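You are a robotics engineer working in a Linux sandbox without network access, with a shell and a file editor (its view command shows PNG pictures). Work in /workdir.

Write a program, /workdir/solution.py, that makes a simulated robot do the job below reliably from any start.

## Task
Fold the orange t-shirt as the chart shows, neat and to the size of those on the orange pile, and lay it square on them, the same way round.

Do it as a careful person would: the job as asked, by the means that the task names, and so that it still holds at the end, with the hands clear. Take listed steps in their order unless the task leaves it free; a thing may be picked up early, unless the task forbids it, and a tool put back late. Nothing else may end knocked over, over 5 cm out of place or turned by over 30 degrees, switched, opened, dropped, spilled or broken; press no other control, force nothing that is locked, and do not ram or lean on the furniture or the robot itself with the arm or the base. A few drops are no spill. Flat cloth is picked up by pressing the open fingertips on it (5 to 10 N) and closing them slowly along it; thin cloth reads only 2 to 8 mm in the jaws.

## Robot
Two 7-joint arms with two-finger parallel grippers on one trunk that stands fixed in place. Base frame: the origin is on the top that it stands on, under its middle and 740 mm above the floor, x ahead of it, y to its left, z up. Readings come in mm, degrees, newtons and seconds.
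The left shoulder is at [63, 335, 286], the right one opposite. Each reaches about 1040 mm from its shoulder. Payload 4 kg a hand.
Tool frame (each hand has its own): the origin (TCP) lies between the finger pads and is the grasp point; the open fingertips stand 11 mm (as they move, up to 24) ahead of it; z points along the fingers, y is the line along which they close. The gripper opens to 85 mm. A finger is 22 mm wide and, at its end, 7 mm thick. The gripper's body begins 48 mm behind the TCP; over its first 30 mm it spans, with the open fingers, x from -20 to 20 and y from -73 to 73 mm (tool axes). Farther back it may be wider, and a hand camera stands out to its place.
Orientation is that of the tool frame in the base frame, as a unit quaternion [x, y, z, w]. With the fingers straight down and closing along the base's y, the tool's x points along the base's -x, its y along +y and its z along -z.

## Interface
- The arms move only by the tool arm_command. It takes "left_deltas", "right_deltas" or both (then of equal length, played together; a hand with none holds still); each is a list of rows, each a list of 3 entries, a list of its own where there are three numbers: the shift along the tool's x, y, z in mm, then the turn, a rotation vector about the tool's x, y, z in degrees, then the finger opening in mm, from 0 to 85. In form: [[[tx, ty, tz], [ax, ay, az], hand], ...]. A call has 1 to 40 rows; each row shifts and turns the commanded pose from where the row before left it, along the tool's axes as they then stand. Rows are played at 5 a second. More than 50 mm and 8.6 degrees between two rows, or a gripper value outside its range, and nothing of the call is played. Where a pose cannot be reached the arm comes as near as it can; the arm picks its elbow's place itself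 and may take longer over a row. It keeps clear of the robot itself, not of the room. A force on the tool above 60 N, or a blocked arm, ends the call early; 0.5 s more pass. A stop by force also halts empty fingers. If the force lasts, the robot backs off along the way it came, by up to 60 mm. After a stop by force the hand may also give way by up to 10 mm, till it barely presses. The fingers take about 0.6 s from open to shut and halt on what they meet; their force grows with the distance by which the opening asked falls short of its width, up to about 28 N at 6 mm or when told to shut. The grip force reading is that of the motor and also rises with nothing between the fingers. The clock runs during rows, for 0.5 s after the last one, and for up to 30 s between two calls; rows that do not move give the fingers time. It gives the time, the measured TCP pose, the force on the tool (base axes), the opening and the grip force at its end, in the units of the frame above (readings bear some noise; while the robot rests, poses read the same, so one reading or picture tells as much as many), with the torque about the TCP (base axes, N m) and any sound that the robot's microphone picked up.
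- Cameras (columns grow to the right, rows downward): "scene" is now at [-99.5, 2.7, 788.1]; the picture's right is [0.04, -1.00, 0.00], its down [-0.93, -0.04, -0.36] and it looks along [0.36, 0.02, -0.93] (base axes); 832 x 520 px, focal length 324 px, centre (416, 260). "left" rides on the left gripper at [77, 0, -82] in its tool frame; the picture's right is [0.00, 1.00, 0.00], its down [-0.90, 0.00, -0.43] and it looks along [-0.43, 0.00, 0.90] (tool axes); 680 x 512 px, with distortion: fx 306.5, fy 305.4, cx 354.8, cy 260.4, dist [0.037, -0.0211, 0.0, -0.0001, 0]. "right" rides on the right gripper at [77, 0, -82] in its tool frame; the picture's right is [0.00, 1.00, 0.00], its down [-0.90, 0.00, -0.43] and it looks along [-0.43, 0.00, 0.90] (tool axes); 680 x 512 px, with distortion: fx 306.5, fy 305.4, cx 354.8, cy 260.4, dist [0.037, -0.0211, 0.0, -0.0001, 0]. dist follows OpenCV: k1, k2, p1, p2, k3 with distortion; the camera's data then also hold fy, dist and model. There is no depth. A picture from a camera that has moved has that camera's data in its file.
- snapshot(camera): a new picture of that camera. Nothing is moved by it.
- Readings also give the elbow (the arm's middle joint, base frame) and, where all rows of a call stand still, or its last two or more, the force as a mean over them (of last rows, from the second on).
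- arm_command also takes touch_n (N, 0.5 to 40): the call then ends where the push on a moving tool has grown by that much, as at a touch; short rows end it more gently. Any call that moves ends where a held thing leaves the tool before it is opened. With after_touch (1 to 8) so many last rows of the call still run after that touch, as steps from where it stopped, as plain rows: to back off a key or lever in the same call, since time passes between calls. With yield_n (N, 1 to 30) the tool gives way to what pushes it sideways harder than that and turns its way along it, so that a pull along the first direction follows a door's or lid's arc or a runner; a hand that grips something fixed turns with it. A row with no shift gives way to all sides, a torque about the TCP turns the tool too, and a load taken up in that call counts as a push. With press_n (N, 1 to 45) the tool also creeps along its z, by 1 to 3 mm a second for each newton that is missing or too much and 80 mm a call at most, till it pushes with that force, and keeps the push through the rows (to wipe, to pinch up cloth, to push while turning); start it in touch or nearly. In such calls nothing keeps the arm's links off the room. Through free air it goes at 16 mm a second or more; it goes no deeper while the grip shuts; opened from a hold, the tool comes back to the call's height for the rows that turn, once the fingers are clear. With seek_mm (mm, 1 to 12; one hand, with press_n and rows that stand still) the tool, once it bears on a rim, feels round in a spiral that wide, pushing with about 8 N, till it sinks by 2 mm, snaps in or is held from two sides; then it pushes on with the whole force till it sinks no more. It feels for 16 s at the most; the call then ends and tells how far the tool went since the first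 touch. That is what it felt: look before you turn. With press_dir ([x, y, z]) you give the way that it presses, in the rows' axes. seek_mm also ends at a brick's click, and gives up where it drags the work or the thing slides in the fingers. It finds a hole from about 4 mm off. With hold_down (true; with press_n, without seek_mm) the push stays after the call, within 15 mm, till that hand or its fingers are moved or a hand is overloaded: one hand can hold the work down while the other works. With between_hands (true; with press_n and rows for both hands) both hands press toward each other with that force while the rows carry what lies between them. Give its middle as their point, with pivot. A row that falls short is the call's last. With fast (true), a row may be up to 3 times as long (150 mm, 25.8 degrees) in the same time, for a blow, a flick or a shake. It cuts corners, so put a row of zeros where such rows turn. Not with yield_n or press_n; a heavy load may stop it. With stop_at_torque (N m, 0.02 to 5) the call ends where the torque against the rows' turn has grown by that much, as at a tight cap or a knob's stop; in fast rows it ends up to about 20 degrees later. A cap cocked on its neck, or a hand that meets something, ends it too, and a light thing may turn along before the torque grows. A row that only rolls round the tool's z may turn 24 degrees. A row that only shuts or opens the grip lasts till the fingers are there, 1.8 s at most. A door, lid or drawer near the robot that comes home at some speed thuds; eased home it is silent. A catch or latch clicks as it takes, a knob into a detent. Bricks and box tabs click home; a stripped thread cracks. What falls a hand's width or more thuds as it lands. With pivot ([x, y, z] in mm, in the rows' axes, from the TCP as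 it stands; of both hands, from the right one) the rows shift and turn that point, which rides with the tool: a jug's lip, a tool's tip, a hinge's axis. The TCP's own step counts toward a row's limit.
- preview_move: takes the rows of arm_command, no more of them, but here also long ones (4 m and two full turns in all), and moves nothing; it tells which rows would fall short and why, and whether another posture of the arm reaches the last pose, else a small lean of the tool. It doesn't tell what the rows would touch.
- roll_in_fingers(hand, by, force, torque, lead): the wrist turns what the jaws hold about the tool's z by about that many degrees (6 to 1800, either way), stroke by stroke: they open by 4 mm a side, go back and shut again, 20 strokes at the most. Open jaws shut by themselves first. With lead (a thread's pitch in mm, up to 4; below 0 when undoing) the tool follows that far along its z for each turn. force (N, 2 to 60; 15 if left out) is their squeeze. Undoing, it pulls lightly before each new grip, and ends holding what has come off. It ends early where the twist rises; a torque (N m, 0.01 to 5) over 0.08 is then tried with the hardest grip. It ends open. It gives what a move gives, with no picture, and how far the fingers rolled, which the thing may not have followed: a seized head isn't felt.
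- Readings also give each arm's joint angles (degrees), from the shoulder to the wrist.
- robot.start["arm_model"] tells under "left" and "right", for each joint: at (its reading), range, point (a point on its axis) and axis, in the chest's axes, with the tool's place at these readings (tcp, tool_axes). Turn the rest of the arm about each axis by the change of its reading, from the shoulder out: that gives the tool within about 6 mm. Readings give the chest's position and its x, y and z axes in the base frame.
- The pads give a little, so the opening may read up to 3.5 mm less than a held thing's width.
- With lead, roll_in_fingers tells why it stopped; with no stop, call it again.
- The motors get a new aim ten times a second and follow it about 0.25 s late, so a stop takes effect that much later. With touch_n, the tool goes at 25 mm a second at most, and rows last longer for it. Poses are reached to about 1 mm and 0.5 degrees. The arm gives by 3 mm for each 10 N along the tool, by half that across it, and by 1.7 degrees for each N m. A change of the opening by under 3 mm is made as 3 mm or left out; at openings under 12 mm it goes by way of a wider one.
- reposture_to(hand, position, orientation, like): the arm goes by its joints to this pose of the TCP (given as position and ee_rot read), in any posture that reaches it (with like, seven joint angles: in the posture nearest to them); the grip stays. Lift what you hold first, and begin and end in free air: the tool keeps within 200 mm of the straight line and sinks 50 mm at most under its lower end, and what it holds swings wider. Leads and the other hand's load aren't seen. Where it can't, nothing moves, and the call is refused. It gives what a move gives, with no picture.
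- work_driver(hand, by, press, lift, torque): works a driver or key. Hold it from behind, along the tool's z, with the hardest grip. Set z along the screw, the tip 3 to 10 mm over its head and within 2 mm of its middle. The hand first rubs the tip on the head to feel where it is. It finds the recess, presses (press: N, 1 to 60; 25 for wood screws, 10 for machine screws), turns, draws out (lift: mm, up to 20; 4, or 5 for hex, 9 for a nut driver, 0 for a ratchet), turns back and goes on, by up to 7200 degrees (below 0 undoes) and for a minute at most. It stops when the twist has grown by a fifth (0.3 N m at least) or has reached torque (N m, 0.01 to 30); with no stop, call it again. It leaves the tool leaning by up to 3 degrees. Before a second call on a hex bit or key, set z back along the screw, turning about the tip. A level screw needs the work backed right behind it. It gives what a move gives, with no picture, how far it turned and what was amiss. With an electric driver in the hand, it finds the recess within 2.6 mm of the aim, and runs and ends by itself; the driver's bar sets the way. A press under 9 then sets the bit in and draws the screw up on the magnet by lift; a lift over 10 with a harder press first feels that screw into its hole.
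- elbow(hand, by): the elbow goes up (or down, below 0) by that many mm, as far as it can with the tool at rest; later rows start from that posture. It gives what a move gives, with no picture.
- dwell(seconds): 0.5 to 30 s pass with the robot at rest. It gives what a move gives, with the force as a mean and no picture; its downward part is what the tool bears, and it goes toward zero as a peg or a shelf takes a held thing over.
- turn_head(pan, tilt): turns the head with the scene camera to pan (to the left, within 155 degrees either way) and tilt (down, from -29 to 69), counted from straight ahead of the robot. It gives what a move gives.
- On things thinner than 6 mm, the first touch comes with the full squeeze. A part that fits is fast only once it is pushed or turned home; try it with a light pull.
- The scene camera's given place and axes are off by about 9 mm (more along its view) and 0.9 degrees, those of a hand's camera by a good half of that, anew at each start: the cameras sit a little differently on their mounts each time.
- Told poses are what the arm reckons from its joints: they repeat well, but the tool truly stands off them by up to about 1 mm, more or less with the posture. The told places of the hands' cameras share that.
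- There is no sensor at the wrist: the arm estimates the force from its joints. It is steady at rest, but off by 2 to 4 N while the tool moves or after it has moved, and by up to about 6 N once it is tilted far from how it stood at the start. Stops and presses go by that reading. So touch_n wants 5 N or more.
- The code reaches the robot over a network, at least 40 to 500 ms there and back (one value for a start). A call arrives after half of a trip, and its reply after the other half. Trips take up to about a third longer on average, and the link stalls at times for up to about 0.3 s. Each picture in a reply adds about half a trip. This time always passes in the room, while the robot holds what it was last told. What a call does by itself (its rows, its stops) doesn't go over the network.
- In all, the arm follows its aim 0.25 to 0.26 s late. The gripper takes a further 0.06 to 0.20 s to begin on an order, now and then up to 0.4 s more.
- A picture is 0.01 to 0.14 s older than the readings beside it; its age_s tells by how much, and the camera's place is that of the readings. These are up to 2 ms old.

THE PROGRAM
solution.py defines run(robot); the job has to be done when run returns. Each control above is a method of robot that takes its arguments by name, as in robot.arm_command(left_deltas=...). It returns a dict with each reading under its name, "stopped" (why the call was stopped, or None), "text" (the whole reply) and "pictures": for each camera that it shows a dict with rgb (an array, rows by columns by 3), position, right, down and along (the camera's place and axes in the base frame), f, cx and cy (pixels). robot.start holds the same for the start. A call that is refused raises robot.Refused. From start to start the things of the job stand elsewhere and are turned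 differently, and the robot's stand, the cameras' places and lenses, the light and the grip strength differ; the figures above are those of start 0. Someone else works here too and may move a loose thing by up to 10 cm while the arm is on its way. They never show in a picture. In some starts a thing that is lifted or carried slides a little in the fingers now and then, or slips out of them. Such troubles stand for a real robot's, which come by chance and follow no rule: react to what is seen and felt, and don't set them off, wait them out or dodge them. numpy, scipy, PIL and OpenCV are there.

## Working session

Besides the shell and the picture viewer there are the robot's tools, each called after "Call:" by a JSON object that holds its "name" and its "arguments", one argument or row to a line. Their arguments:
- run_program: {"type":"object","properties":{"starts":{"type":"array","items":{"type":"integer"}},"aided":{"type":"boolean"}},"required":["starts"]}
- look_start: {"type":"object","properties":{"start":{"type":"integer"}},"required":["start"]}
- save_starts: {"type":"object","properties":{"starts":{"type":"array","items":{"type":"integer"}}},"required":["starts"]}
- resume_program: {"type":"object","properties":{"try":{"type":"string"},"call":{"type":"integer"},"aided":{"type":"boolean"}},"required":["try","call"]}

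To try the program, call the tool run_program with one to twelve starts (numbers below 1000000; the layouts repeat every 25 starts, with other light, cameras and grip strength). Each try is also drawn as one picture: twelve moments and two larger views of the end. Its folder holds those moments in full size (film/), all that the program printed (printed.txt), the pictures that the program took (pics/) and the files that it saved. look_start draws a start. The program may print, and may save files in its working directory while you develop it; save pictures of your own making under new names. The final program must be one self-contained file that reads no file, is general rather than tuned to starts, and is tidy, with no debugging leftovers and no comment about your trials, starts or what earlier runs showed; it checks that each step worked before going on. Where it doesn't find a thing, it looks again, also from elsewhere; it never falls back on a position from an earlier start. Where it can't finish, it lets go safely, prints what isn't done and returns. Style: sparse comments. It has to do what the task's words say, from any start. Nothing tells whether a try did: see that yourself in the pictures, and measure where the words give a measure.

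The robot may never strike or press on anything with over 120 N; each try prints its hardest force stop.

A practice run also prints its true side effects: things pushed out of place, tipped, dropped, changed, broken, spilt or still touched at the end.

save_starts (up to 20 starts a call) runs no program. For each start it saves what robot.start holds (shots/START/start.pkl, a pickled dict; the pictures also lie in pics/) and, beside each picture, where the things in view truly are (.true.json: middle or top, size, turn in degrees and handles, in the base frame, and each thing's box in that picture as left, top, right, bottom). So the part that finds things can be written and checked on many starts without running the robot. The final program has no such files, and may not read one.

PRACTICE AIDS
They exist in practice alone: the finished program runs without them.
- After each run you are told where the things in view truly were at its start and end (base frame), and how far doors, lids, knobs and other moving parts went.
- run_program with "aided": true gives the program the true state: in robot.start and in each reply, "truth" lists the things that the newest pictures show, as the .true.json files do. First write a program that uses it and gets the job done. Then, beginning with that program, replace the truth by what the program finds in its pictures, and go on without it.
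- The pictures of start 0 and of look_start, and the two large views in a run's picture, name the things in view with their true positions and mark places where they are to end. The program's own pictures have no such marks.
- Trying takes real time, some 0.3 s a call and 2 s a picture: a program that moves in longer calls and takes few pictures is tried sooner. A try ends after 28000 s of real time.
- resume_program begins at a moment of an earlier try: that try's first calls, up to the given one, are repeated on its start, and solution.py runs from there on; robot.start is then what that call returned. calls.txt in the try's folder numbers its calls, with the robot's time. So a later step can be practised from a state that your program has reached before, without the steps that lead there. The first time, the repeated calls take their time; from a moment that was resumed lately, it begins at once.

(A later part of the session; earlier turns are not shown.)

View /workdir/pics/t.png

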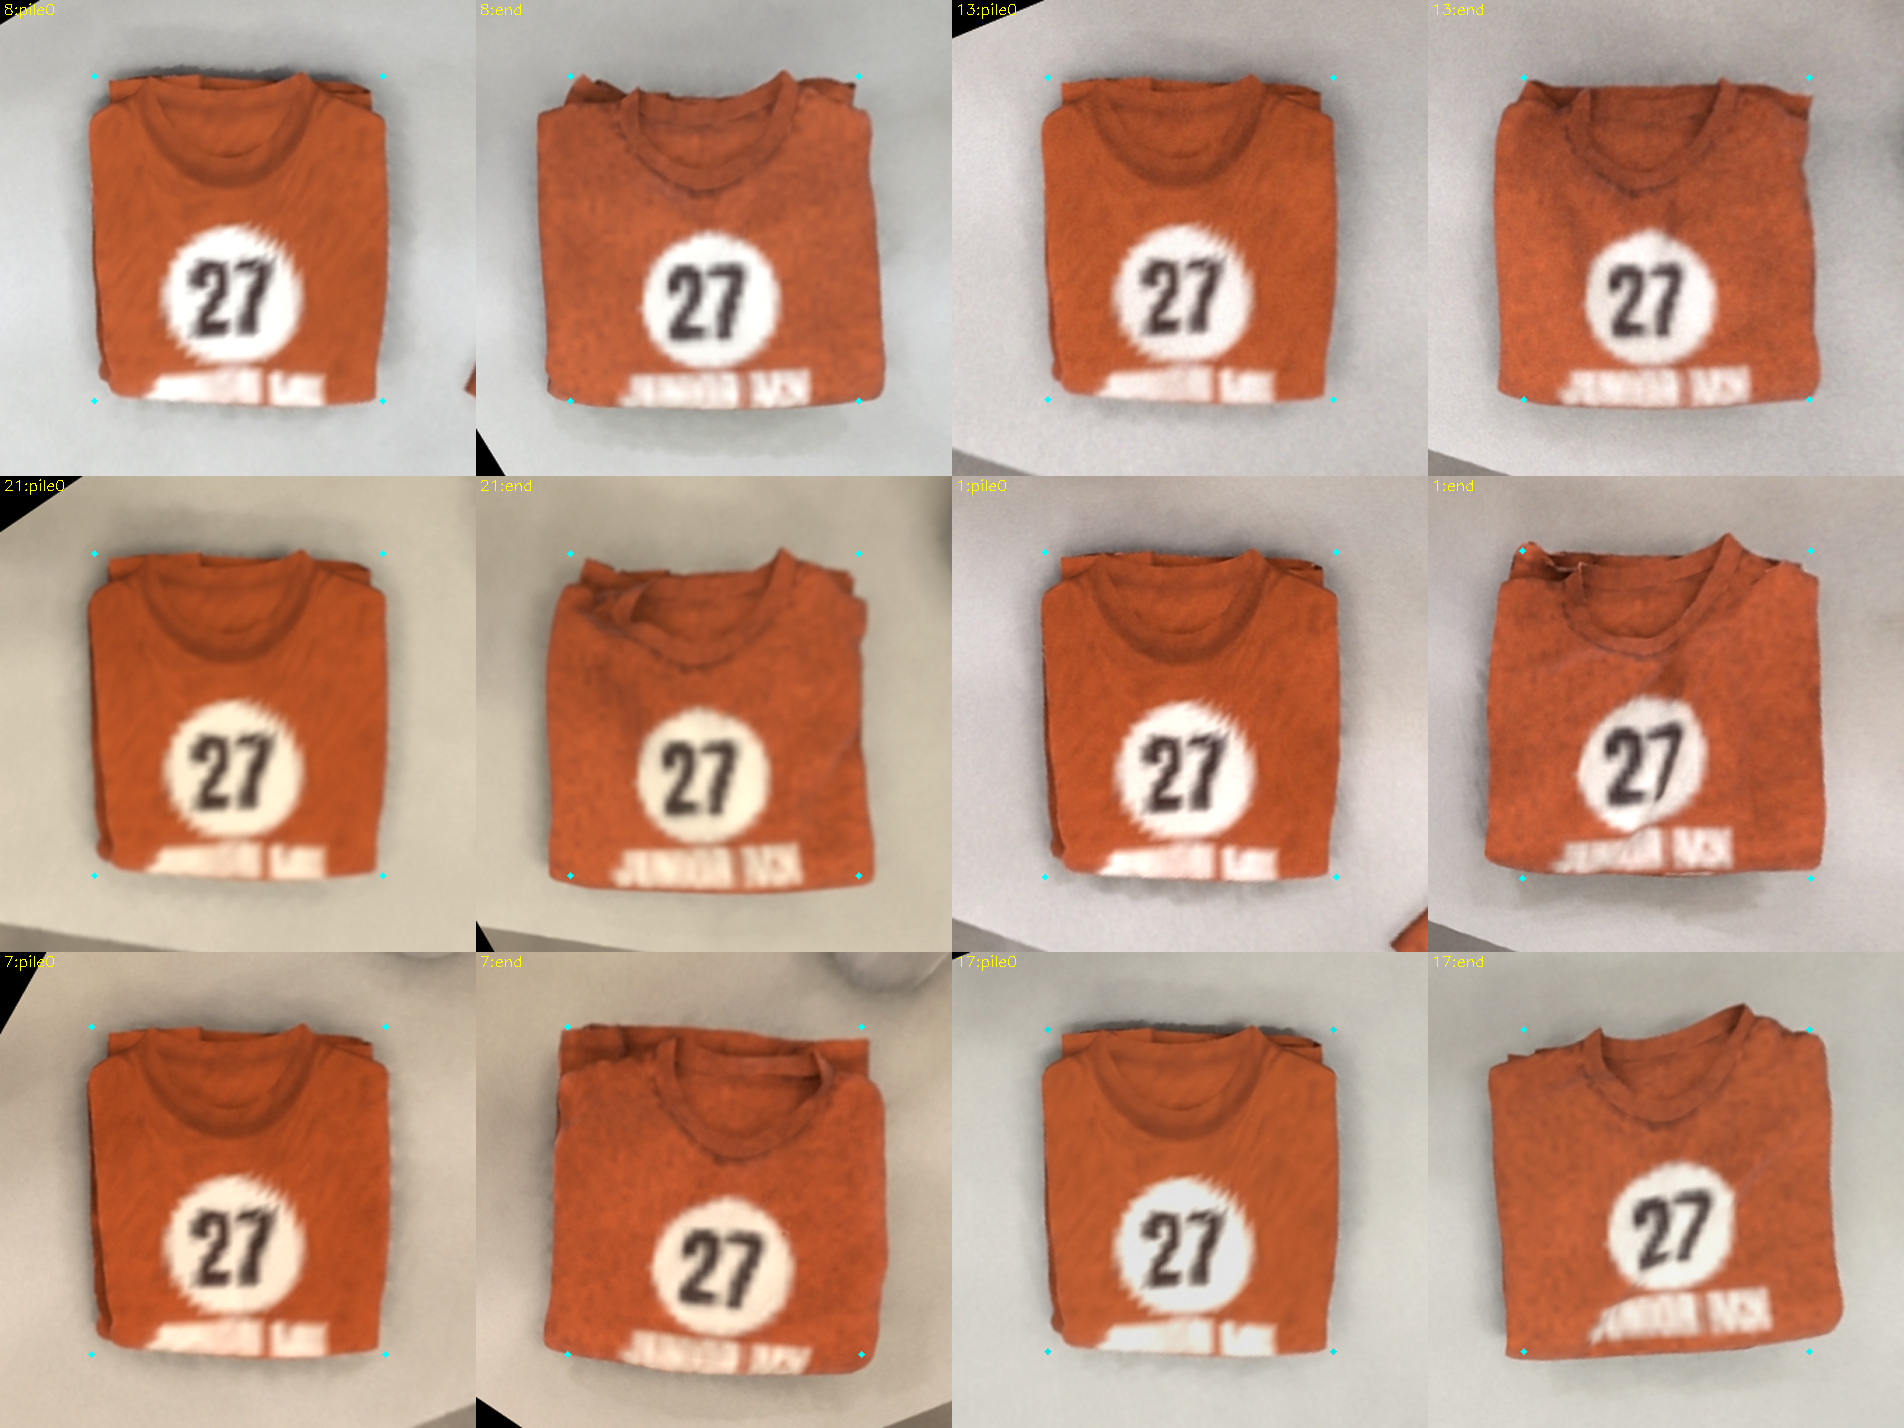

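```bash
cd /workdir && mkdir -p dev/old/v018 && cp dev/*.py dev/var.txt dev/old/v018/; for s in 0 1 2 4 6 7 8 9 13 16 17 21; do echo "== $s"; grep -E "^plan|^take|^spread|^dragged" runs/018_start$s/log.txt | cut -c1-120; done; cat dev/dry.py dev/mock.py dev/dry2.sh; nproc
```

```text
== 0
plan 1 [210,70] 100 [150,40] 100 120.0 1 1187 BEST
take 851 {'left': '[190,10,4,188,0,0]', 'right': '[222,-267,7,188,-16,-2]'}
spread [490,456] 169 [225,12]
take 102 {'right': '[79,-200,8,279,4,-24]', 'left': '[-38,171,6,89,0,12]'}
take 143 {'right': '[126,-163,9,269,0,-12]', 'left': '[60,187,11,99,-3,20]'}
dragged [[-1,-12],[479,-9]]
take 63 {'right': '[361,-145,4,281,0,0]', 'left': '[361,228,4,101,0,0]'}
take 147 {'right': '[285,-171,10,181,-24,8]', 'left': '[114,-202,9,201,-22,0]'}
take 2489 {'left': '[220,159,13,181,-16,-14]', 'right': '[66,123,10,191,3,-14]'}
== 1
plan 1 [280,-70] 136 [270,-170] 140 120.0 7 410 BEST
take 70 {'left': '[267,6,4,232,0,0]', 'right': '[487,-166,4,232,0,0]'}
spread [492,469] 175 [228,6]
take 1 {'right': '[337,-350,4,137,0,0]', 'left': '[18,-163,4,137,0,0]'}
take 17 {'right': '[345,-297,7,137,0,0]', 'left': '[94,-74,7,137,0,0]'}
dragged [[-2,-1],[478,-15]]
take 1 {'right': '[553,-186,4,138,0,0]', 'left': '[325,103,4,138,0,0]'}
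take 31 {'left': '[507,-251,9,239,-6,-10]', 'right': '[397,-388,7,229,0,0]'}
take 523 {'right': '[261,-29,13,220,0,-18]', 'left': '[169,-152,11,220,12,-8]'}
== 2
plan 1 [220,80] 100 [180,40] 100 165.0 5 899 BEST
take 844 {'left': '[341,-70,4,170,0,0]', 'right': '[292,-343,5,170,-4,1]'}
take 1320 {'left': '[404,-127,4,99,0,0]', 'right': '[106,-184,8,279,3,-20]'}
spread [479,429] 163 [238,16]
take 134 {'right': '[88,-178,8,280,3,-20]', 'left': '[-18,195,8,100,-3,20]'}
take 146 {'right': '[135,-139,9,280,1,-8]', 'left': '[59,207,11,100,-4,24]'}
dragged [[1,-3],[481,3]]
take 44 {'right': '[377,-147,4,101,0,0]', 'left': '[376,218,4,101,0,0]'}
take 149 {'right': '[307,-171,7,201,-10,5]', 'left': '[147,-192,8,21,-14,3]'}
take 1075 {'right': '[241,90,14,191,-21,-18]', 'left': '[76,56,14,181,-20,-14]'}
take 1097 {'right': '[241,92,14,191,-21,-18]', 'left': '[76,57,14,181,-20,-14]'}
take 1124 {'right': '[240,91,14,191,-21,-18]', 'left': '[76,56,14,181,-20,-14]'}
== 4
plan 1 [220,-20] 76 [150,-10] 76 120.0 25 1255 BEST
take 1661 {'left': '[308,-63,4,175,0,0]', 'right': '[280,-337,5,343,-4,1]'}
spread [479,444] 164 [229,-2]
take 1416 {'right': '[9,-228,9,260,-5,-28]', 'left': '[22,113,5,250,1,4]'}
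take 258 {'right': '[79,-210,11,260,-4,-24]', 'left': '[138,139,9,250,3,8]'}
dragged [[0,19],[479,-10]]
take 167 {'right': '[234,-279,7,243,-7,-14]', 'left': '[408,16,4,73,0,0]'}
take 465 {'right': '[157,-259,11,164,-29,16]', 'left': '[19,-211,6,-26,7,5]'}
take 873 {'right': '[258,54,17,165,-28,-11]', 'left': '[94,93,15,155,-22,-10]'}
take 1400 {'right': '[256,47,18,167,-27,-12]', 'left': '[91,81,16,157,-22,-10]'}
== 6
plan -1 [230,70] 312 [180,-10] 304 120.0 1 2120 BEST
take 603 {'right': '[224,78,6,216,10,7]', 'left': '[377,-155,5,36,-3,-2]'}
spread [484,327] 135 [225,7]
take 97 {'right': '[-57,127,6,326,-10,7]', 'left': '[168,-146,6,146,-7,5]'}
take 216 {'left': '[5,148,10,136,-11,11]', 'right': '[246,-100,7,136,0,0]'}
dragged [[-5,-4],[475,7]]
take 88 {'right': '[169,269,8,125,-14,20]', 'left': '[439,-5,5,125,2,-3]'}
take 180 {'left': '[-9,147,8,45,14,3]', 'right': '[114,193,9,205,-11,-14]'}
take 1450 {'right': '[181,-106,11,209,-10,10]', 'left': '[307,-4,15,39,-27,-4]'}
== 7
plan -1 [220,20] 284 [160,0] 284 120.0 28 677 BEST
take 472 {'left': '[254,-48,4,2,0,0]', 'right': '[256,-327,6,182,-12,0]'}
spread [488,421] 165 [226,5]
take 306 {'left': '[11,223,9,103,-6,27]', 'right': '[59,-159,6,293,5,-11]'}
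take 173 {'left': '[70,206,11,103,-5,23]', 'right': '[144,-142,9,113,5,-11]'}
dragged [[0,1],[480,3]]
take 118 {'left': '[268,263,6,104,-2,8]', 'right': '[409,-43,4,104,0,0]'}
take 202 {'left': '[39,208,11,23,33,5]', 'right': '[201,254,6,193,2,-8]'}
take 767 {'right': '[89,-117,13,205,-24,4]', 'left': '[254,-80,14,195,-27,7]'}
== 8
plan 1 [280,-60] 140 [290,-180] 144 75.0 27 583 BEST
take 129 {'left': '[322,-77,4,231,0,0]', 'right': '[537,-251,4,231,0,0]'}
spread [487,441] 169 [225,1]
take 1 {'right': '[357,-336,4,140,0,0]', 'left': '[34,-153,4,140,0,0]'}
take 16 {'right': '[367,-276,7,140,0,0]', 'left': '[107,-65,7,140,0,0]'}
dragged [[0,1],[480,6]]
take 1 {'right': '[565,-173,4,145,0,0]', 'left': '[298,78,4,145,0,0]'}
take 165 {'left': '[529,-246,13,246,-23,-33]', 'right': '[438,-378,6,236,-7,4]'}
take 1404 {'right': '[215,-40,14,227,-6,-27]', 'left': '[129,-185,12,67,8,-16]'}
== 9
plan -1 [220,-60] 268 [150,-30] 268 165.0 8 1728 BEST
take 801 {'left': '[215,-24,4,4,0,0]', 'right': '[226,-300,7,184,-16,-1]'}
spread [482,389] 153 [226,15]
take 82 {'left': '[88,195,8,86,1,20]', 'right': '[1,-185,8,256,-5,-19]'}
take 124 {'left': '[136,162,9,86,1,12]', 'right': '[113,-193,11,266,-1,-20]'}
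dragged [[10,27],[489,-8]]
take 64 {'left': '[352,161,4,84,0,0]', 'right': '[359,-207,4,264,0,0]'}
take 191 {'right': '[101,204,9,186,12,1]', 'left': '[284,189,7,176,0,0]'}
take 1610 {'right': '[77,-78,14,185,-21,12]', 'left': '[245,-93,14,175,-23,16]'}
take 1995 {'right': '[74,-76,15,182,-20,13]', 'left': '[241,-99,16,172,-22,17]'}
take 2533 {'right': '[72,-74,14,179,-20,14]', 'left': '[238,-103,15,169,-21,18]'}
== 13
plan 1 [220,-20] 76 [150,-10] 76 120.0 25 732 BEST
take 610 {'left': '[289,-5,4,187,0,0]', 'right': '[328,-280,5,355,4,0]'}
spread [486,436] 169 [229,-5]
take 692 {'right': '[18,-227,9,259,-5,-27]', 'left': '[32,142,6,69,3,7]'}
take 206 {'right': '[75,-207,11,259,-5,-24]', 'left': '[144,140,9,249,3,7]'}
dragged [[-1,4],[479,-3]]
take 171 {'right': '[252,-277,6,245,-5,-11]', 'left': '[410,27,4,75,0,0]'}
take 380 {'right': '[173,-257,11,165,-25,15]', 'left': '[30,-218,7,-25,11,4]'}
take 442 {'right': '[262,52,14,164,-27,-7]', 'left': '[98,92,13,154,-21,-6]'}
== 16
plan 1 [300,-20] 136 [240,-90] 136 120.0 4 1382 BEST
take 61 {'left': '[236,72,4,202,0,0]', 'right': '[342,-183,4,202,0,0]'}
spread [475,350] 137 [232,-15]
take 1 {'right': '[360,-286,4,136,0,0]', 'left': '[67,-80,4,136,0,0]'}
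take 55 {'right': '[371,-231,7,136,0,0]', 'left': '[131,2,7,146,0,0]'}
dragged [[0,-16],[480,-22]]
take 1 {'right': '[528,-112,4,135,0,0]', 'left': '[280,158,4,135,0,0]'}
take 7 {'left': '[480,-170,6,224,-6,6]', 'right': '[357,-300,6,224,-3,9]'}
take 163 {'right': '[269,57,11,214,-2,-18]', 'left': '[163,-52,10,224,13,-7]'}
== 17
plan -1 [280,-160] 328 [280,-200] 328 75.0 24 835 BEST
take 886 {'right': '[263,-55,4,241,0,0]', 'left': '[503,-192,5,61,-2,-3]'}
spread [488,434] 170 [226,-10]
take 8 {'left': '[-12,-190,4,149,0,0]', 'right': '[277,-402,5,149,-3,2]'}
take 30 {'left': '[41,-160,7,-31,0,0]', 'right': '[325,-338,7,149,0,0]'}
dragged [[-13,-16],[466,18]]
take 2 {'left': '[154,60,4,152,0,0]', 'right': '[497,-58,4,152,0,0]'}
take 389 {'right': '[28,-163,8,241,1,-14]', 'left': '[108,-13,9,231,-7,-21]'}
take 1333 {'right': '[338,-332,12,60,-16,9]', 'left': '[426,-198,13,70,-20,-1]'}
== 21
plan 1 [220,-20] 76 [150,-10] 76 120.0 25 769 BEST
take 714 {'left': '[335,-49,4,175,0,0]', 'right': '[311,-324,4,343,0,0]'}
spread [484,446] 167 [226,-4]
take 1197 {'right': '[4,-223,8,268,-1,-24]', 'left': '[25,117,5,248,1,4]'}
take 156 {'right': '[72,-207,11,258,-5,-23]', 'left': '[139,140,9,78,2,8]'}
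dragged [[-2,6],[478,-4]]
take 139 {'right': '[248,-278,7,255,-4,-15]', 'left': '[408,25,4,75,0,0]'}
take 435 {'right': '[172,-258,11,166,-25,14]', 'left': '[32,-222,7,-24,11,4]'}
take 447 {'right': '[252,58,14,165,-27,-7]', 'left': '[89,100,13,155,-20,-6]'}
import sys,os,time,json,traceback
sys.path.insert(0,'/workdir/dev'); from mock import Mock
os.makedirs('/tmp/dry',exist_ok=True); os.chdir('/tmp/dry')
exec(open('/workdir/solution.py').read())
LAY=json.load(open('/workdir/dev/layouts.json'))
class Sim(Mock):
    def __init__(s,i):
        Mock.__init__(s,i); s.l=LAY[str(i%25)]; s.pile=Frame(s.l['pile'],s.l['pyaw']+90)
        hem=find_hem(View(s.start['pictures']['scene'])); c=np.array(s.l['hem'])
        s.shirt=Frame(c.mean(0),angle(c[1]-c[0])).world(Frame(hem.corners.mean(0),angle(hem.corners[1]-hem.corners[0])).local(hem.outline))
        sc=View(s.start['pictures']['scene']); s.icons=[o for o in sc.outlines(150.,150.) if area(o)<4000 and norm(sc.ground(sc.pixels(raised(o.mean(0),150.)),30.)-s.pile.origin)>220]
    def snapshot(s,camera):
        p=dict(s.start['pictures'][camera])
        if camera=='scene':
            t=np.radians(69); p.update(position=[-100,0,788],right=[0,-1,0],down=[-np.sin(t),0,-np.cos(t)],along=[np.cos(t),0,-np.sin(t)])
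        else:
            r=Rotation.from_quat(s.s[camera+'_ee_rot']); p.update(position=s.s[camera+'_position']+r.apply([77,0,-82]),right=r.apply([0,1,0]),down=r.apply(unit([-.9,0,-.43])),along=r.apply(unit([-.43,0,.9])))
        v=View(p); H,W=v.rgb.shape[:2]; g=v.ground(lattice(np.arange(W),np.arange(H)).transpose(1,0,2),0.)
        im=np.where((g@way(s.l['a'])<s.l['edge'])[...,None],200,110).astype(np.uint8).repeat(3,-1)
        def draw(o,z,c):
            q=v.pixels(raised(along(o,4.),z)); q=q[q[:,0]>-999]
            if len(q)>2: cv2.fillPoly(im,[np.int32(q*16)],c,cv2.LINE_AA,4)
        O=(200,80,35); draw(s.shirt,3,O); draw(s.pile.world([(115,103),(115,-103),(-115,-103),(-115,103)]),33,O); draw(s.pile.at(-43)+50*way(np.arange(0,360,10)),41,(230,230,230))
        for o in s.icons: draw(o,150,O)
        p['rgb']=im; return dict(s.s,pictures={camera:p})
Arms.drift=lambda s,h:0
FLAT=np.r_[OUTLINE[:6],[(464,0)],OUTLINE[6:]]
def hook(name,after):
    f=getattr(Job,name)
    def g(self,*a,**k): r=f(self,*a,**k); after(self,self.robot,*a); return r
    setattr(Job,name,g)
def put(s,frame,loc): s.loc=along(loc,4.); s.fr=frame; s.shirt=frame.world(s.loc)
def after_play(j,s,*a):
    f=sys._getframe(2); n=f.f_code.co_name; side=f.f_locals.get('side')
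    if n=='spread': put(s,j.plan.first,FLAT)
    if n=='fold_side': put(s,s.fr,np.c_[s.loc[:,0],side*np.minimum(side*s.loc[:,1],104)])
    if n=='drag': put(s,j.plan.second,s.loc)
hook('play',after_play)
_ly=lying
def lying(views,grid,z): return _ly(views,grid,z)&(grid.shape[0]>50)
hook('fold_hem',lambda j,s,*a:put(s,s.fr,np.c_[np.maximum(s.loc[:,0],240)-j.plan.pull,s.loc[:,1]]))
_fs=find_shoulders
def find_shoulders(views,expected,v):
    try: _fs(views,expected,v)
    except Failed: pass
    return expected
for i in sys.argv[1:]:
    open('log.txt','w').close(); t=time.time(); m=Sim(int(i))
    try: run(m)
    except Exception: traceback.print_exc()
    print('=====',i,'%.1f s'%(time.time()-t),'sim %.0f'%m.s['time'])
    L=open('log.txt').read().split('\n')
    print('\n'.join(l[:200] for l in L if len(sys.argv)==2 or 'strain' in l or 'FAIL' in l or 'RETRY' in l)+('' if len(sys.argv)==2 else '\n'+[l for l in L if 'BEST' in l][-1]))
import numpy as np, pickle, copy
from scipy.spatial.transform import Rotation as R
class Mock:
    class Refused(Exception): pass
    def __init__(s,i):
        import json
        s.start=pickle.load(open(f'/workdir/shots/{i}/start.pkl','rb')); s.start['truth']=json.load(open(f'/workdir/shots/{i}/pics/000_scene.true.json'))['things']
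        s.s=dict(s.start); s.s['text']=''; s.hd={}
    def arm_command(s,left_deltas=None,right_deltas=None,**k):
        s.s=dict(s.s); n=0
        if left_deltas and right_deltas: assert len(left_deltas)==len(right_deltas)
        for h,rows in (('left',left_deltas),('right',right_deltas)):
            if not rows: continue
            n=len(rows); assert 1<=n<=40
            p=np.array(s.s[h+'_position']); r=R.from_quat(s.s[h+'_ee_rot'])
            for t,a,w in rows:
                assert np.linalg.norm(t)<=50 and np.linalg.norm(a)<=8.6 and 0<=w<=85
                p=p+r.apply(t); r=r*R.from_rotvec(a,degrees=True)
            s.s[h+'_position']=p.tolist(); s.s[h+'_ee_rot']=r.as_quat().tolist(); s.s[h+'_gripper_width']=max(w,3)
            sg=1 if h=='right' else -1; sh=np.array([60,-330*sg]); z=r.apply([0,0,1]); wr=(p-310*z)[:2]-sh; hd=np.degrees(np.arctan2(wr[1],wr[0]))
            old=s.hd.get(h); s.hd[h]=hd; q=list(s.s[h+'_joint angles'])
            if old is None: o=np.array(s.start[h+'_position'])[:2]-sh; old=np.degrees(np.arctan2(o[1],o[0]))
            x=r.apply([-1,0,0]); l=np.cross([0,0,-1],z); n_=np.linalg.norm(l)
            if n_>1e-6: x=R.from_rotvec(-l/n_*np.arccos(-z[2])).apply(x)
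            guess=sg*q[6]-sum(a[2] for t,a,w in rows)-((hd-old+180)%360-180); roll=np.degrees(np.arctan2(x[1],x[0]))-hd-180
            q[6]=sg*(guess+(roll-guess+180)%360-180); s.s[h+'_joint angles']=q
        s.s['time']+=n*.2+.6
        return s.s
    def snapshot(s,camera): return s.s
    def turn_head(s,**k): return s.s
    def reposture_to(s,**k): return s.s
    def dwell(s,**k): return s.s
    def elbow(s,**k): return s.s
#!/bin/bash
cd /workdir; A=(); B=(); k=0; for s in "$@"; do if ((k++%2)); then B+=($s); else A+=($s); fi; done
sed 's#/tmp/dry#/tmp/dry2#g' dev/dry.py > /tmp/dry2.py
OMP_NUM_THREADS=1 OPENBLAS_NUM_THREADS=1 python3 dev/dry.py "${A[@]}" > /tmp/a.txt 2>&1 &
OMP_NUM_THREADS=1 OPENBLAS_NUM_THREADS=1 python3 /tmp/dry2.py "${B[@]}" > /tmp/b.txt 2>&1; wait; cat /tmp/a.txt /tmp/b.txt | grep -v -E 'strain ([7-9]|1[01]) ' | cut -c1-150
2
```

```bash
cd /workdir && python3 dev/grid.py 018 0,2,6,9,16,17 start,flat,drag,half,strip 0.8 1 "(40,440,60,500)" && echo ok
```

```text
ok
```

View /workdir/pics/t.png

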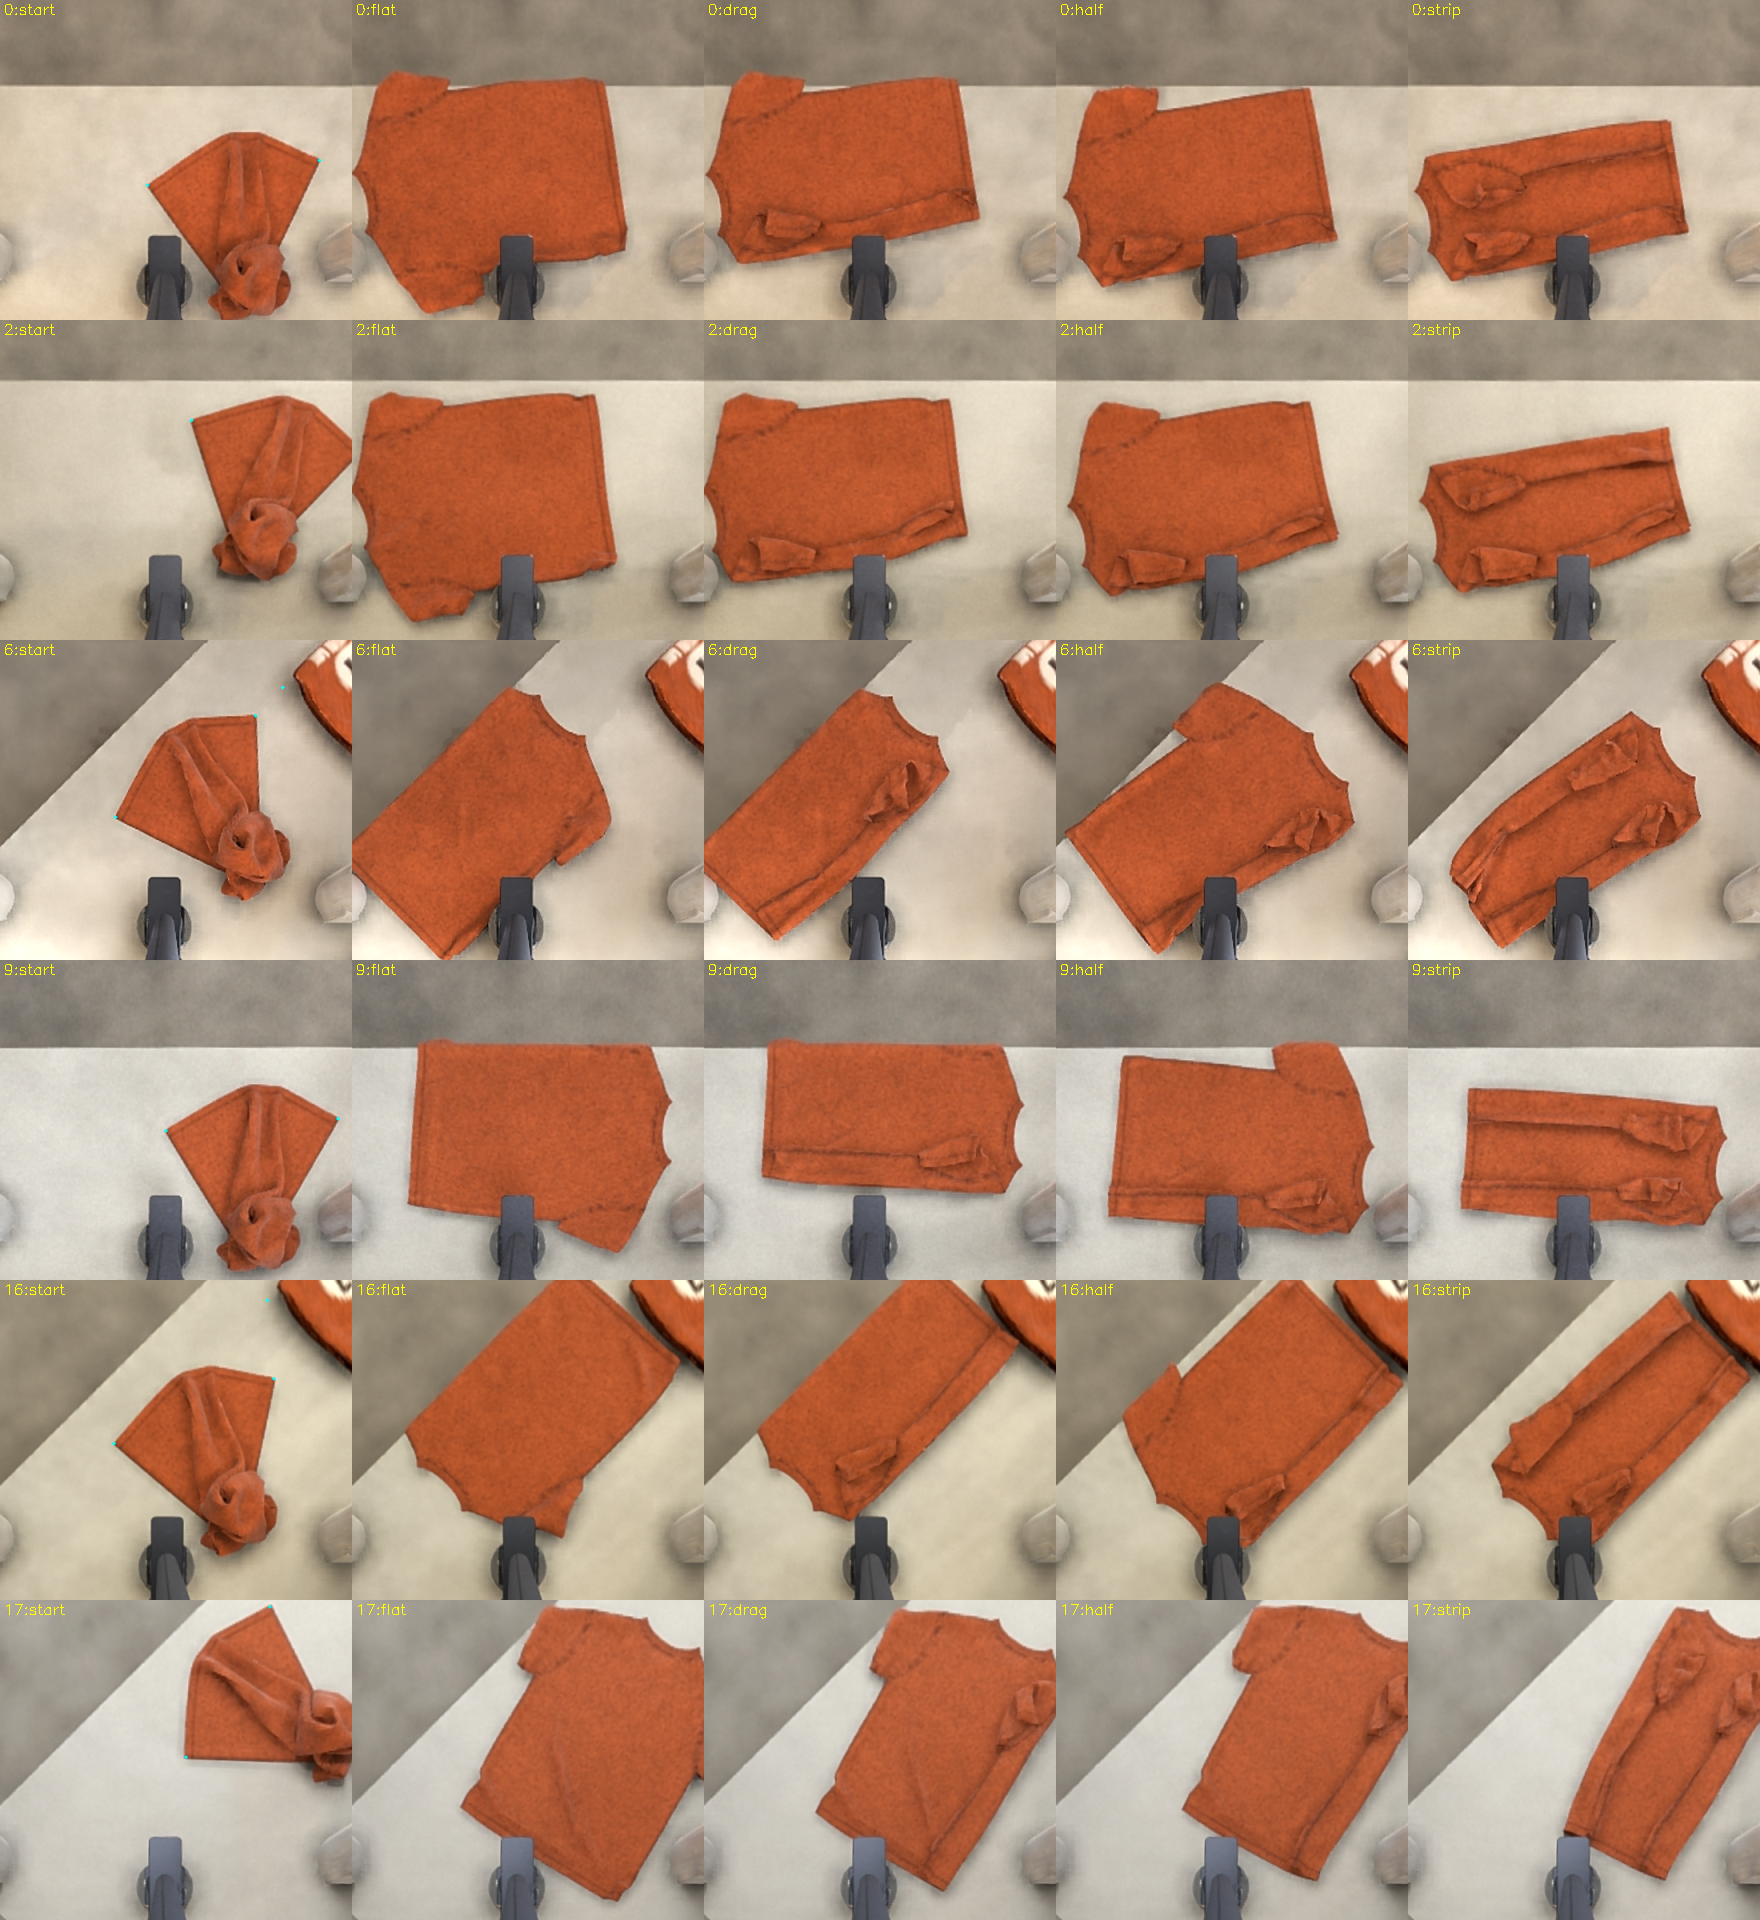

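```bash
cd /workdir && ls runs/018_start2/pics | head -40; grep -n "snapshot" runs/018_start2/calls.txt | head -14; ls runs/018_start21/pics | tail -6; python3 dev/mont.py 3 0.9 runs/018_start{21,13,1,8,7,6}/o_side.png; ls -t pics | head -3; cat dev/mont.py
```

```text
000_left.json
000_left.png
000_right.json
000_right.png
000_scene.json
000_scene.png
008_scene.json
008_scene.png
010_right.json
010_right.png
013_right.json
013_right.png
015_right.json
015_right.png
018_right.json
018_right.png
021_right.json
021_right.png
025_left.json
025_left.png
028_left.json
028_left.png
032_left.json
032_left.png
033_scene.json
033_scene.png
053_scene.json
053_scene.png
054_scene.json
054_scene.png
056_scene.json
056_scene.png
074_scene.json
074_scene.png
075_scene.json
075_scene.png
076_scene.json
076_scene.png
096_scene.json
096_scene.png
6:6 12.3 s snapshot
8:8 16.0 s snapshot
10:10 21.2 s snapshot
12:12 24.8 s snapshot
14:14 26.5 s snapshot
16:16 32.1 s snapshot
19:19 37.8 s snapshot
22:22 41.4 s snapshot
25:25 50.0 s snapshot
26:26 80.2 s snapshot
40:40 129.0 s snapshot
41:41 129.3 s snapshot
43:43 130.2 s snapshot
57:57 178.2 s snapshot
169_right.json
169_right.png
177_right.json
177_right.png
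179_right.json
179_right.png
t.png
b.png
a.png
import sys,glob,cv2,numpy as np
# mont.py cols scale files...
cols=int(sys.argv[1]); sc=float(sys.argv[2]); fs=sys.argv[3:]
ims=[cv2.imread(f) for f in fs]
Hh=max(i.shape[0] for i in ims); W=max(i.shape[1] for i in ims)
out=np.zeros((Hh*((len(ims)+cols-1)//cols),W*cols,3),np.uint8)
for k,(i,f) in enumerate(zip(ims,fs)):
    p=f.split('/'); lab=(p[1] if len(p)>2 else '')+' '+p[-1][:-4]
    cv2.putText(i,lab,(5,int(16/sc)),0,.5/sc,(0,255,255),max(1,int(1/sc)))
    out[k//cols*Hh:k//cols*Hh+i.shape[0],k%cols*W:k%cols*W+i.shape[1]]=i
cv2.imwrite('/workdir/pics/t.png',cv2.resize(out,None,fx=sc,fy=sc,interpolation=cv2.INTER_AREA))
```

```bash
cd /workdir && python3 - <<'E'
import cv2,numpy as np,glob
rows=[]
for s in (21,13,1,8):
    fs=sorted(glob.glob(f'runs/018_start{s}/pics/*_right.png'))[-2:]
    a=cv2.imread(fs[0]); b=cv2.imread(fs[1])
    rows.append(np.hstack([cv2.resize(a[90:400,180:560],None,fx=1.5,fy=1.5,interpolation=cv2.INTER_CUBIC),cv2.resize(b[202:512,160:540],None,fx=1.5,fy=1.5,interpolation=cv2.INTER_CUBIC)]))
c=cv2.imread('runs/018_start2/pics/053_scene.png')[:465*1,100:700]; d=cv2.imread('runs/018_start2/pics/056_scene.png')[:465,100:700]
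col=np.vstack([c,d,c*0,c*0])
cv2.imwrite('pics/t.png',np.hstack([np.vstack(rows),col]))
E
```

```text
(no output)
```

View /workdir/pics/t.png

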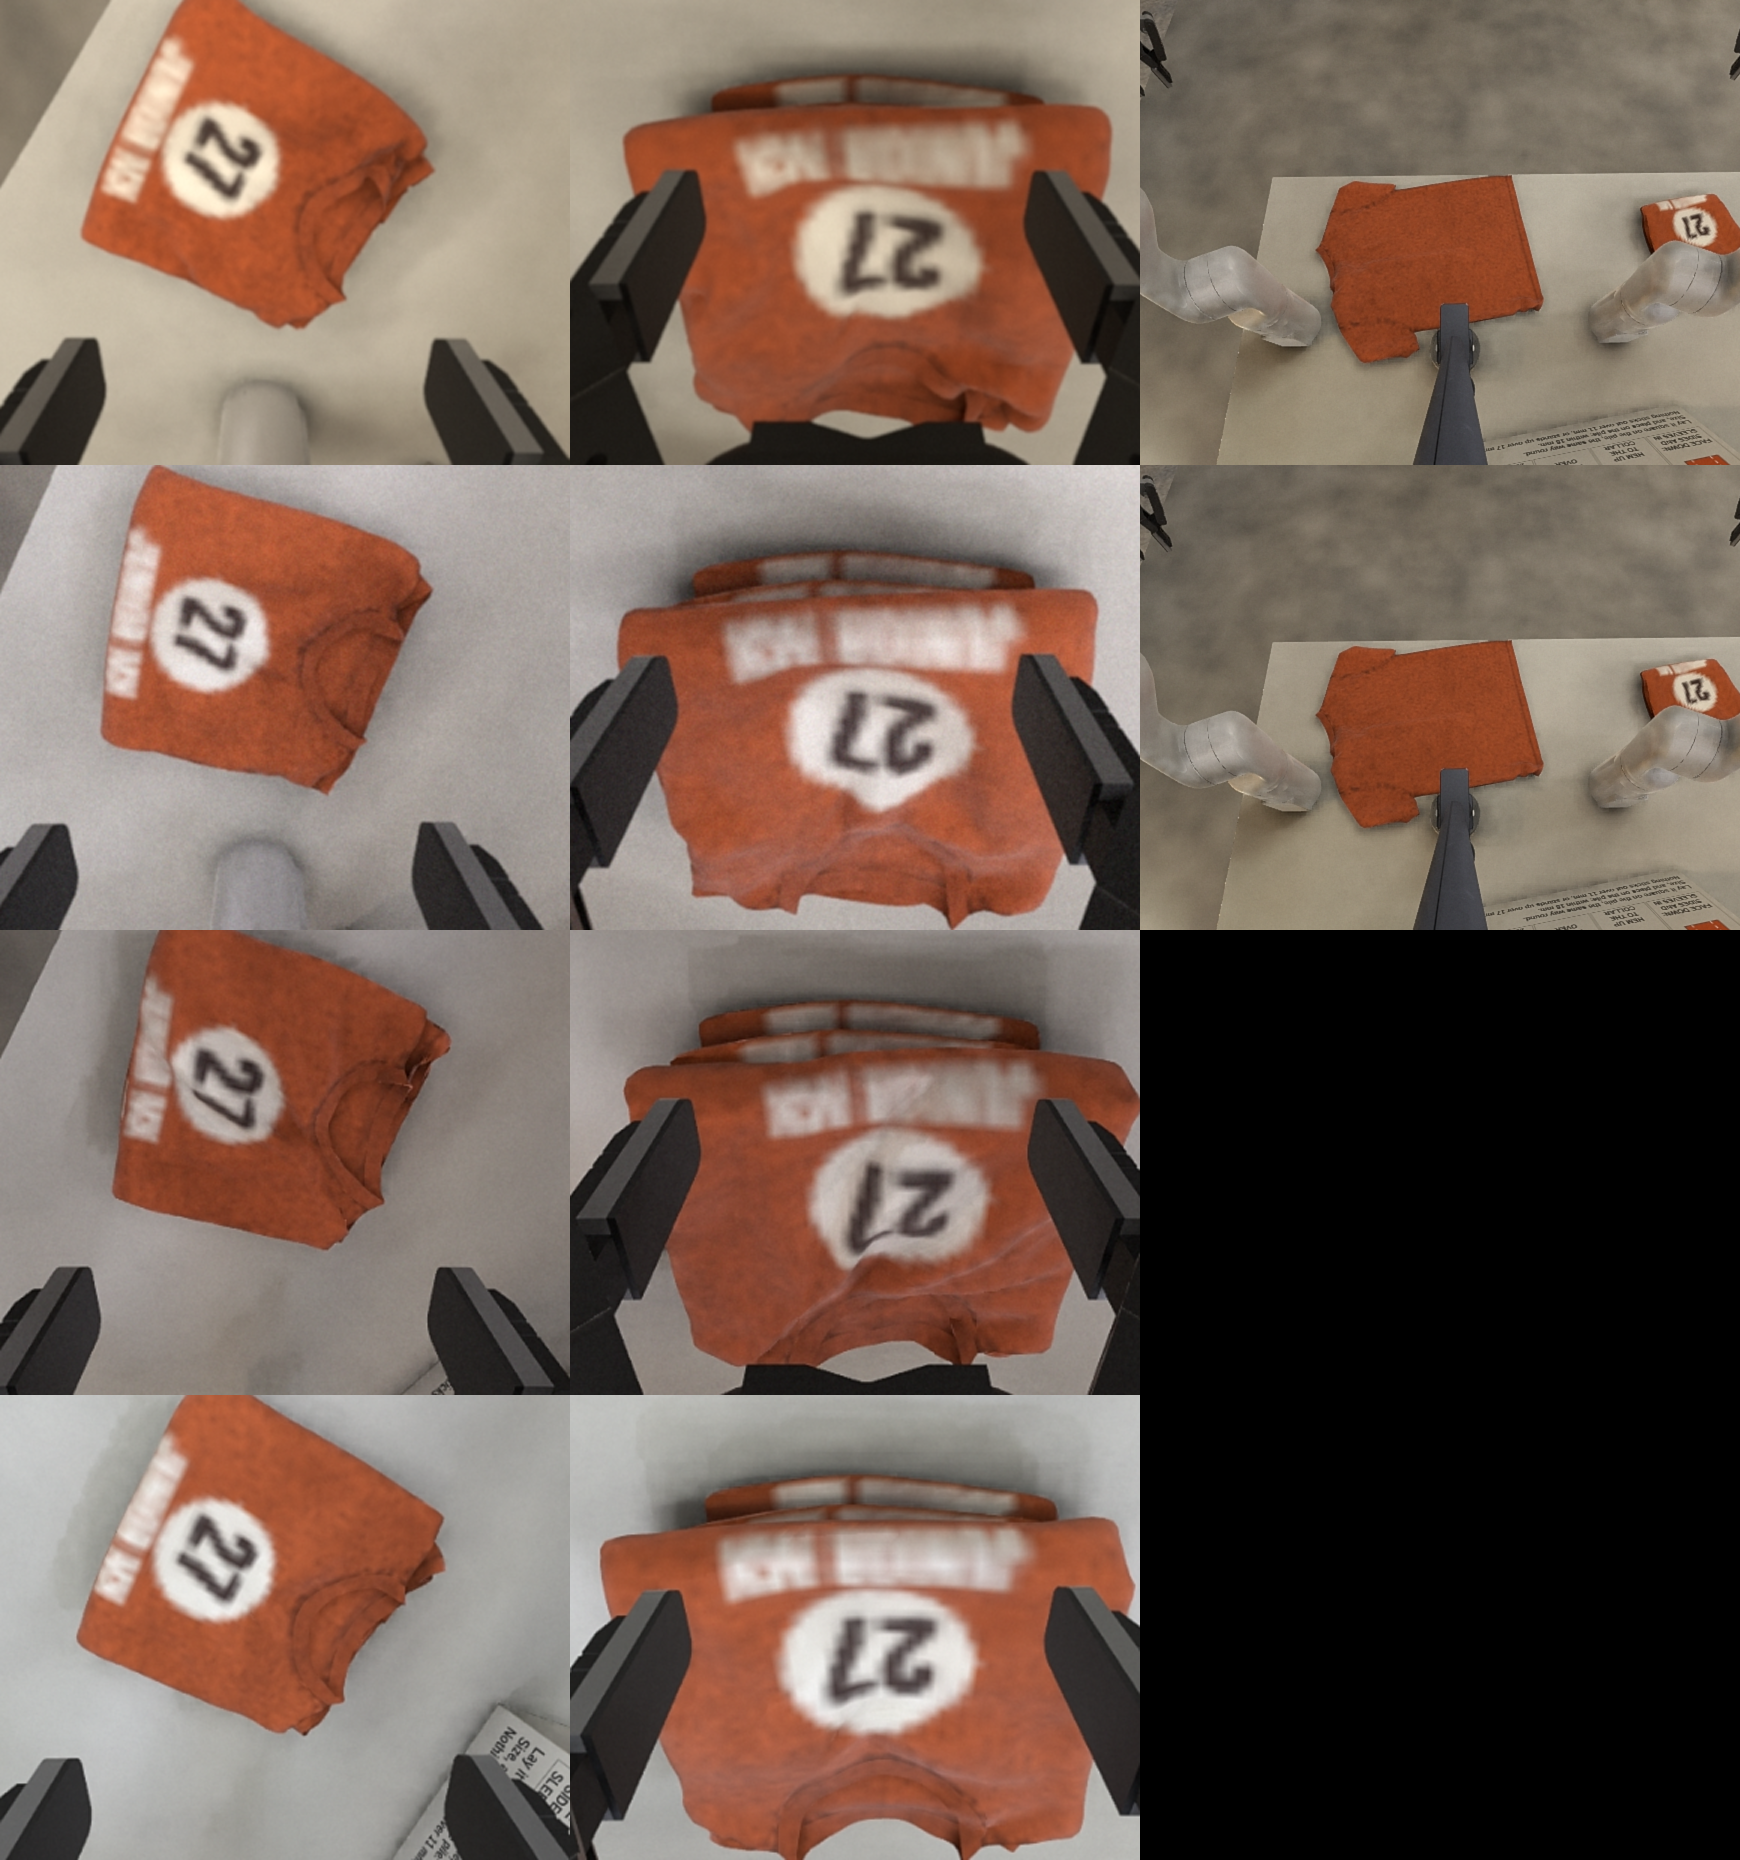

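```bash
cd /workdir && grep -A22 "^pack" runs/018_start16/log.txt | grep -v "^##" | cut -c1-170; for s in 0 1 4 6 7 8 13 16 17 21; do echo "== $s"; awk '/^pack/{p=1} p' runs/018_start$s/log.txt | grep "^t=" | grep -oE "[lr] \[[^]]*\] e[^w]*w[0-9.]+" | awk '{w=substr($NF,2)+0; if (w<15) a[$1]=a[$1]" "w} END{print "l",a["l"]; print "r",a["r"]}'; done; python3 dev/grid.py 018 16,4,21 pack1,up1l,up1r,raw1l,raw1r,hang_l 1.0 1 "(0,300,0,320)"
```

```text
pack [280,-58] 134 [239,251] [102,100] [[66,-84],[64,84]] 44
t=230.2 r=1596  | l [380,478,330,205,0,0] e0/0 F[-1,-2,0] w25.6 | r [346,-271,381,190,0,0] e1/0 F[-1,0,1] w84.8
t=231.7 r=1598  | l [380,478,330,205,0,0] e0/0 F[-1,-1,-1] w25.6 | r [379,-480,329,155,0,0] e2/1 F[-2,1,-1] w84.8
take 163 {'right': '[269,57,11,214,-2,-18]', 'left': '[163,-52,10,224,13,-7]'}
   detour 4
t=239.1 r=1610  | l [189,186,195,187,-8,-4] e2/1 F[1,0,-1] w43.6 | r [397,-129,141,284,-1,-19] e3/0 F[0,0,0] w44.4
   elbow right [96,25] 1.7 [36,31,-8,97,18,68,51]
t=245.4 r=1618  | l [164,-53,60,224,13,-7] e1/0 F[0,-1,-1] w43.6 | r [269,57,61,215,-2,-18] e1/0 F[0,0,-1] w44.0
t=246.4 r=1625  | l [163,-53,11,225,13,-7] e1/0 F[1,-1,1] w43.6 | r [269,58,12,215,-2,-18] e0/0 F[0,-2,1] w44.4
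t=249.0 r=1678  | r [285,42,10,214,-2,-18] e1/1 F[-2,0,9] w4.4 | l [179,-69,6,225,13,-8] e2/1 F[0,3,6] w6.8
t=250.4 r=1710  | l [208,-99,98,224,14,-6] e2/0 F[1,-2,-1] w6.4 | r [315,10,95,214,0,-14] e5/0 F[-1,0,-1] w3.6
left behind [0. 0.]
t=256.4 r=1835  | l [382,-176,280,187,20,-5] e166/48 F[2,-1,1] w6.0 | r [541,-164,282,174,5,2] e165/45 F[-2,1,0] w3.6
   !! [78,30,20,72,5,65,-69] [26,24,11,78,-6,74,-20] [382,-176,280,187,20,-5,541,-164,282,174,5,2] ['left hand out of reach, approached as far as the arm can: row 16 (row
t=261.2 r=1935  | l [547,-176,281,139,19,1] e1/0 F[-1,1,-1] w4.0 | r [664,-274,280,129,7,6] e1/0 F[-1,0,0] w3.6
   elbow left [96,48] 2.1 [46,52,-28,32,39,90,-18]
t=268.8 r=2079  | l [402,-345,59,139,16,-3] e3/0 F[2,2,3] w4.0 | r [514,-445,58,129,17,14] e1/0 F[0,1,2] w3.6
t=270.1 r=2109  | r [508,-452,58,129,17,14] e1/0 F[1,0,-1] w26.4 | l [394,-352,57,139,16,-3] e2/0 F[2,0,-1] w26.0
t=271.4 r=2129  | l [368,-382,57,139,17,-7] e0/0 F[0,0,0] w26.0 | r [481,-482,58,129,17,14] e1/0 F[0,0,1] w26.4
t=275.1 r=2140  | l [377,34,271,171,9,-4] e3/0 F[3,0,1] w26.0 | r [433,-481,231,142,9,7] e1/0 F[0,-1,0] w26.4
== 0
l  6.8 6.4 6.4 4.8 4.4 4.4
r  7.2 6.8 6.8 6.4 6 6.4
== 1
l  5.9 5.6 5.6 5.6
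r  6.3 5.9 5.6 5.6
== 4
l  6.5 5.9 5.9 8.1 7.1 7.1 6.8 6.8
r  7.8 6.5 6.5 8.1 7.1 6.8 6.8 6.8
== 6
l  7.2 6.8 6.5 6.1 6.5
r  8 7.6 7.2 7.2 7.2
== 7
l  8.9 8.1 8.1 4.8 4.4 4.8
r  7 7 6.7 6.7 6.7 6.7
== 8
l  7.7 7.2 7.2 6.5 6.7
r  7.9 7.7 7.2 6.7 6.7
== 13
l  6.8 6.5 5.9 5.9 6.5
r  7.6 7.2 7.2 6.8 6.8
== 16
l  6.8 6.4 6 4 4
r  4.4 3.6 3.6 3.6 3.6
== 17
l  7.6 6.5 6.5 6.8
r  10.1 7.6 7.2 7.2
== 21
l  8.1 7.1 7.1 6.9 7.1
r  6.4 5.5 5.3 5.3 5.3
```

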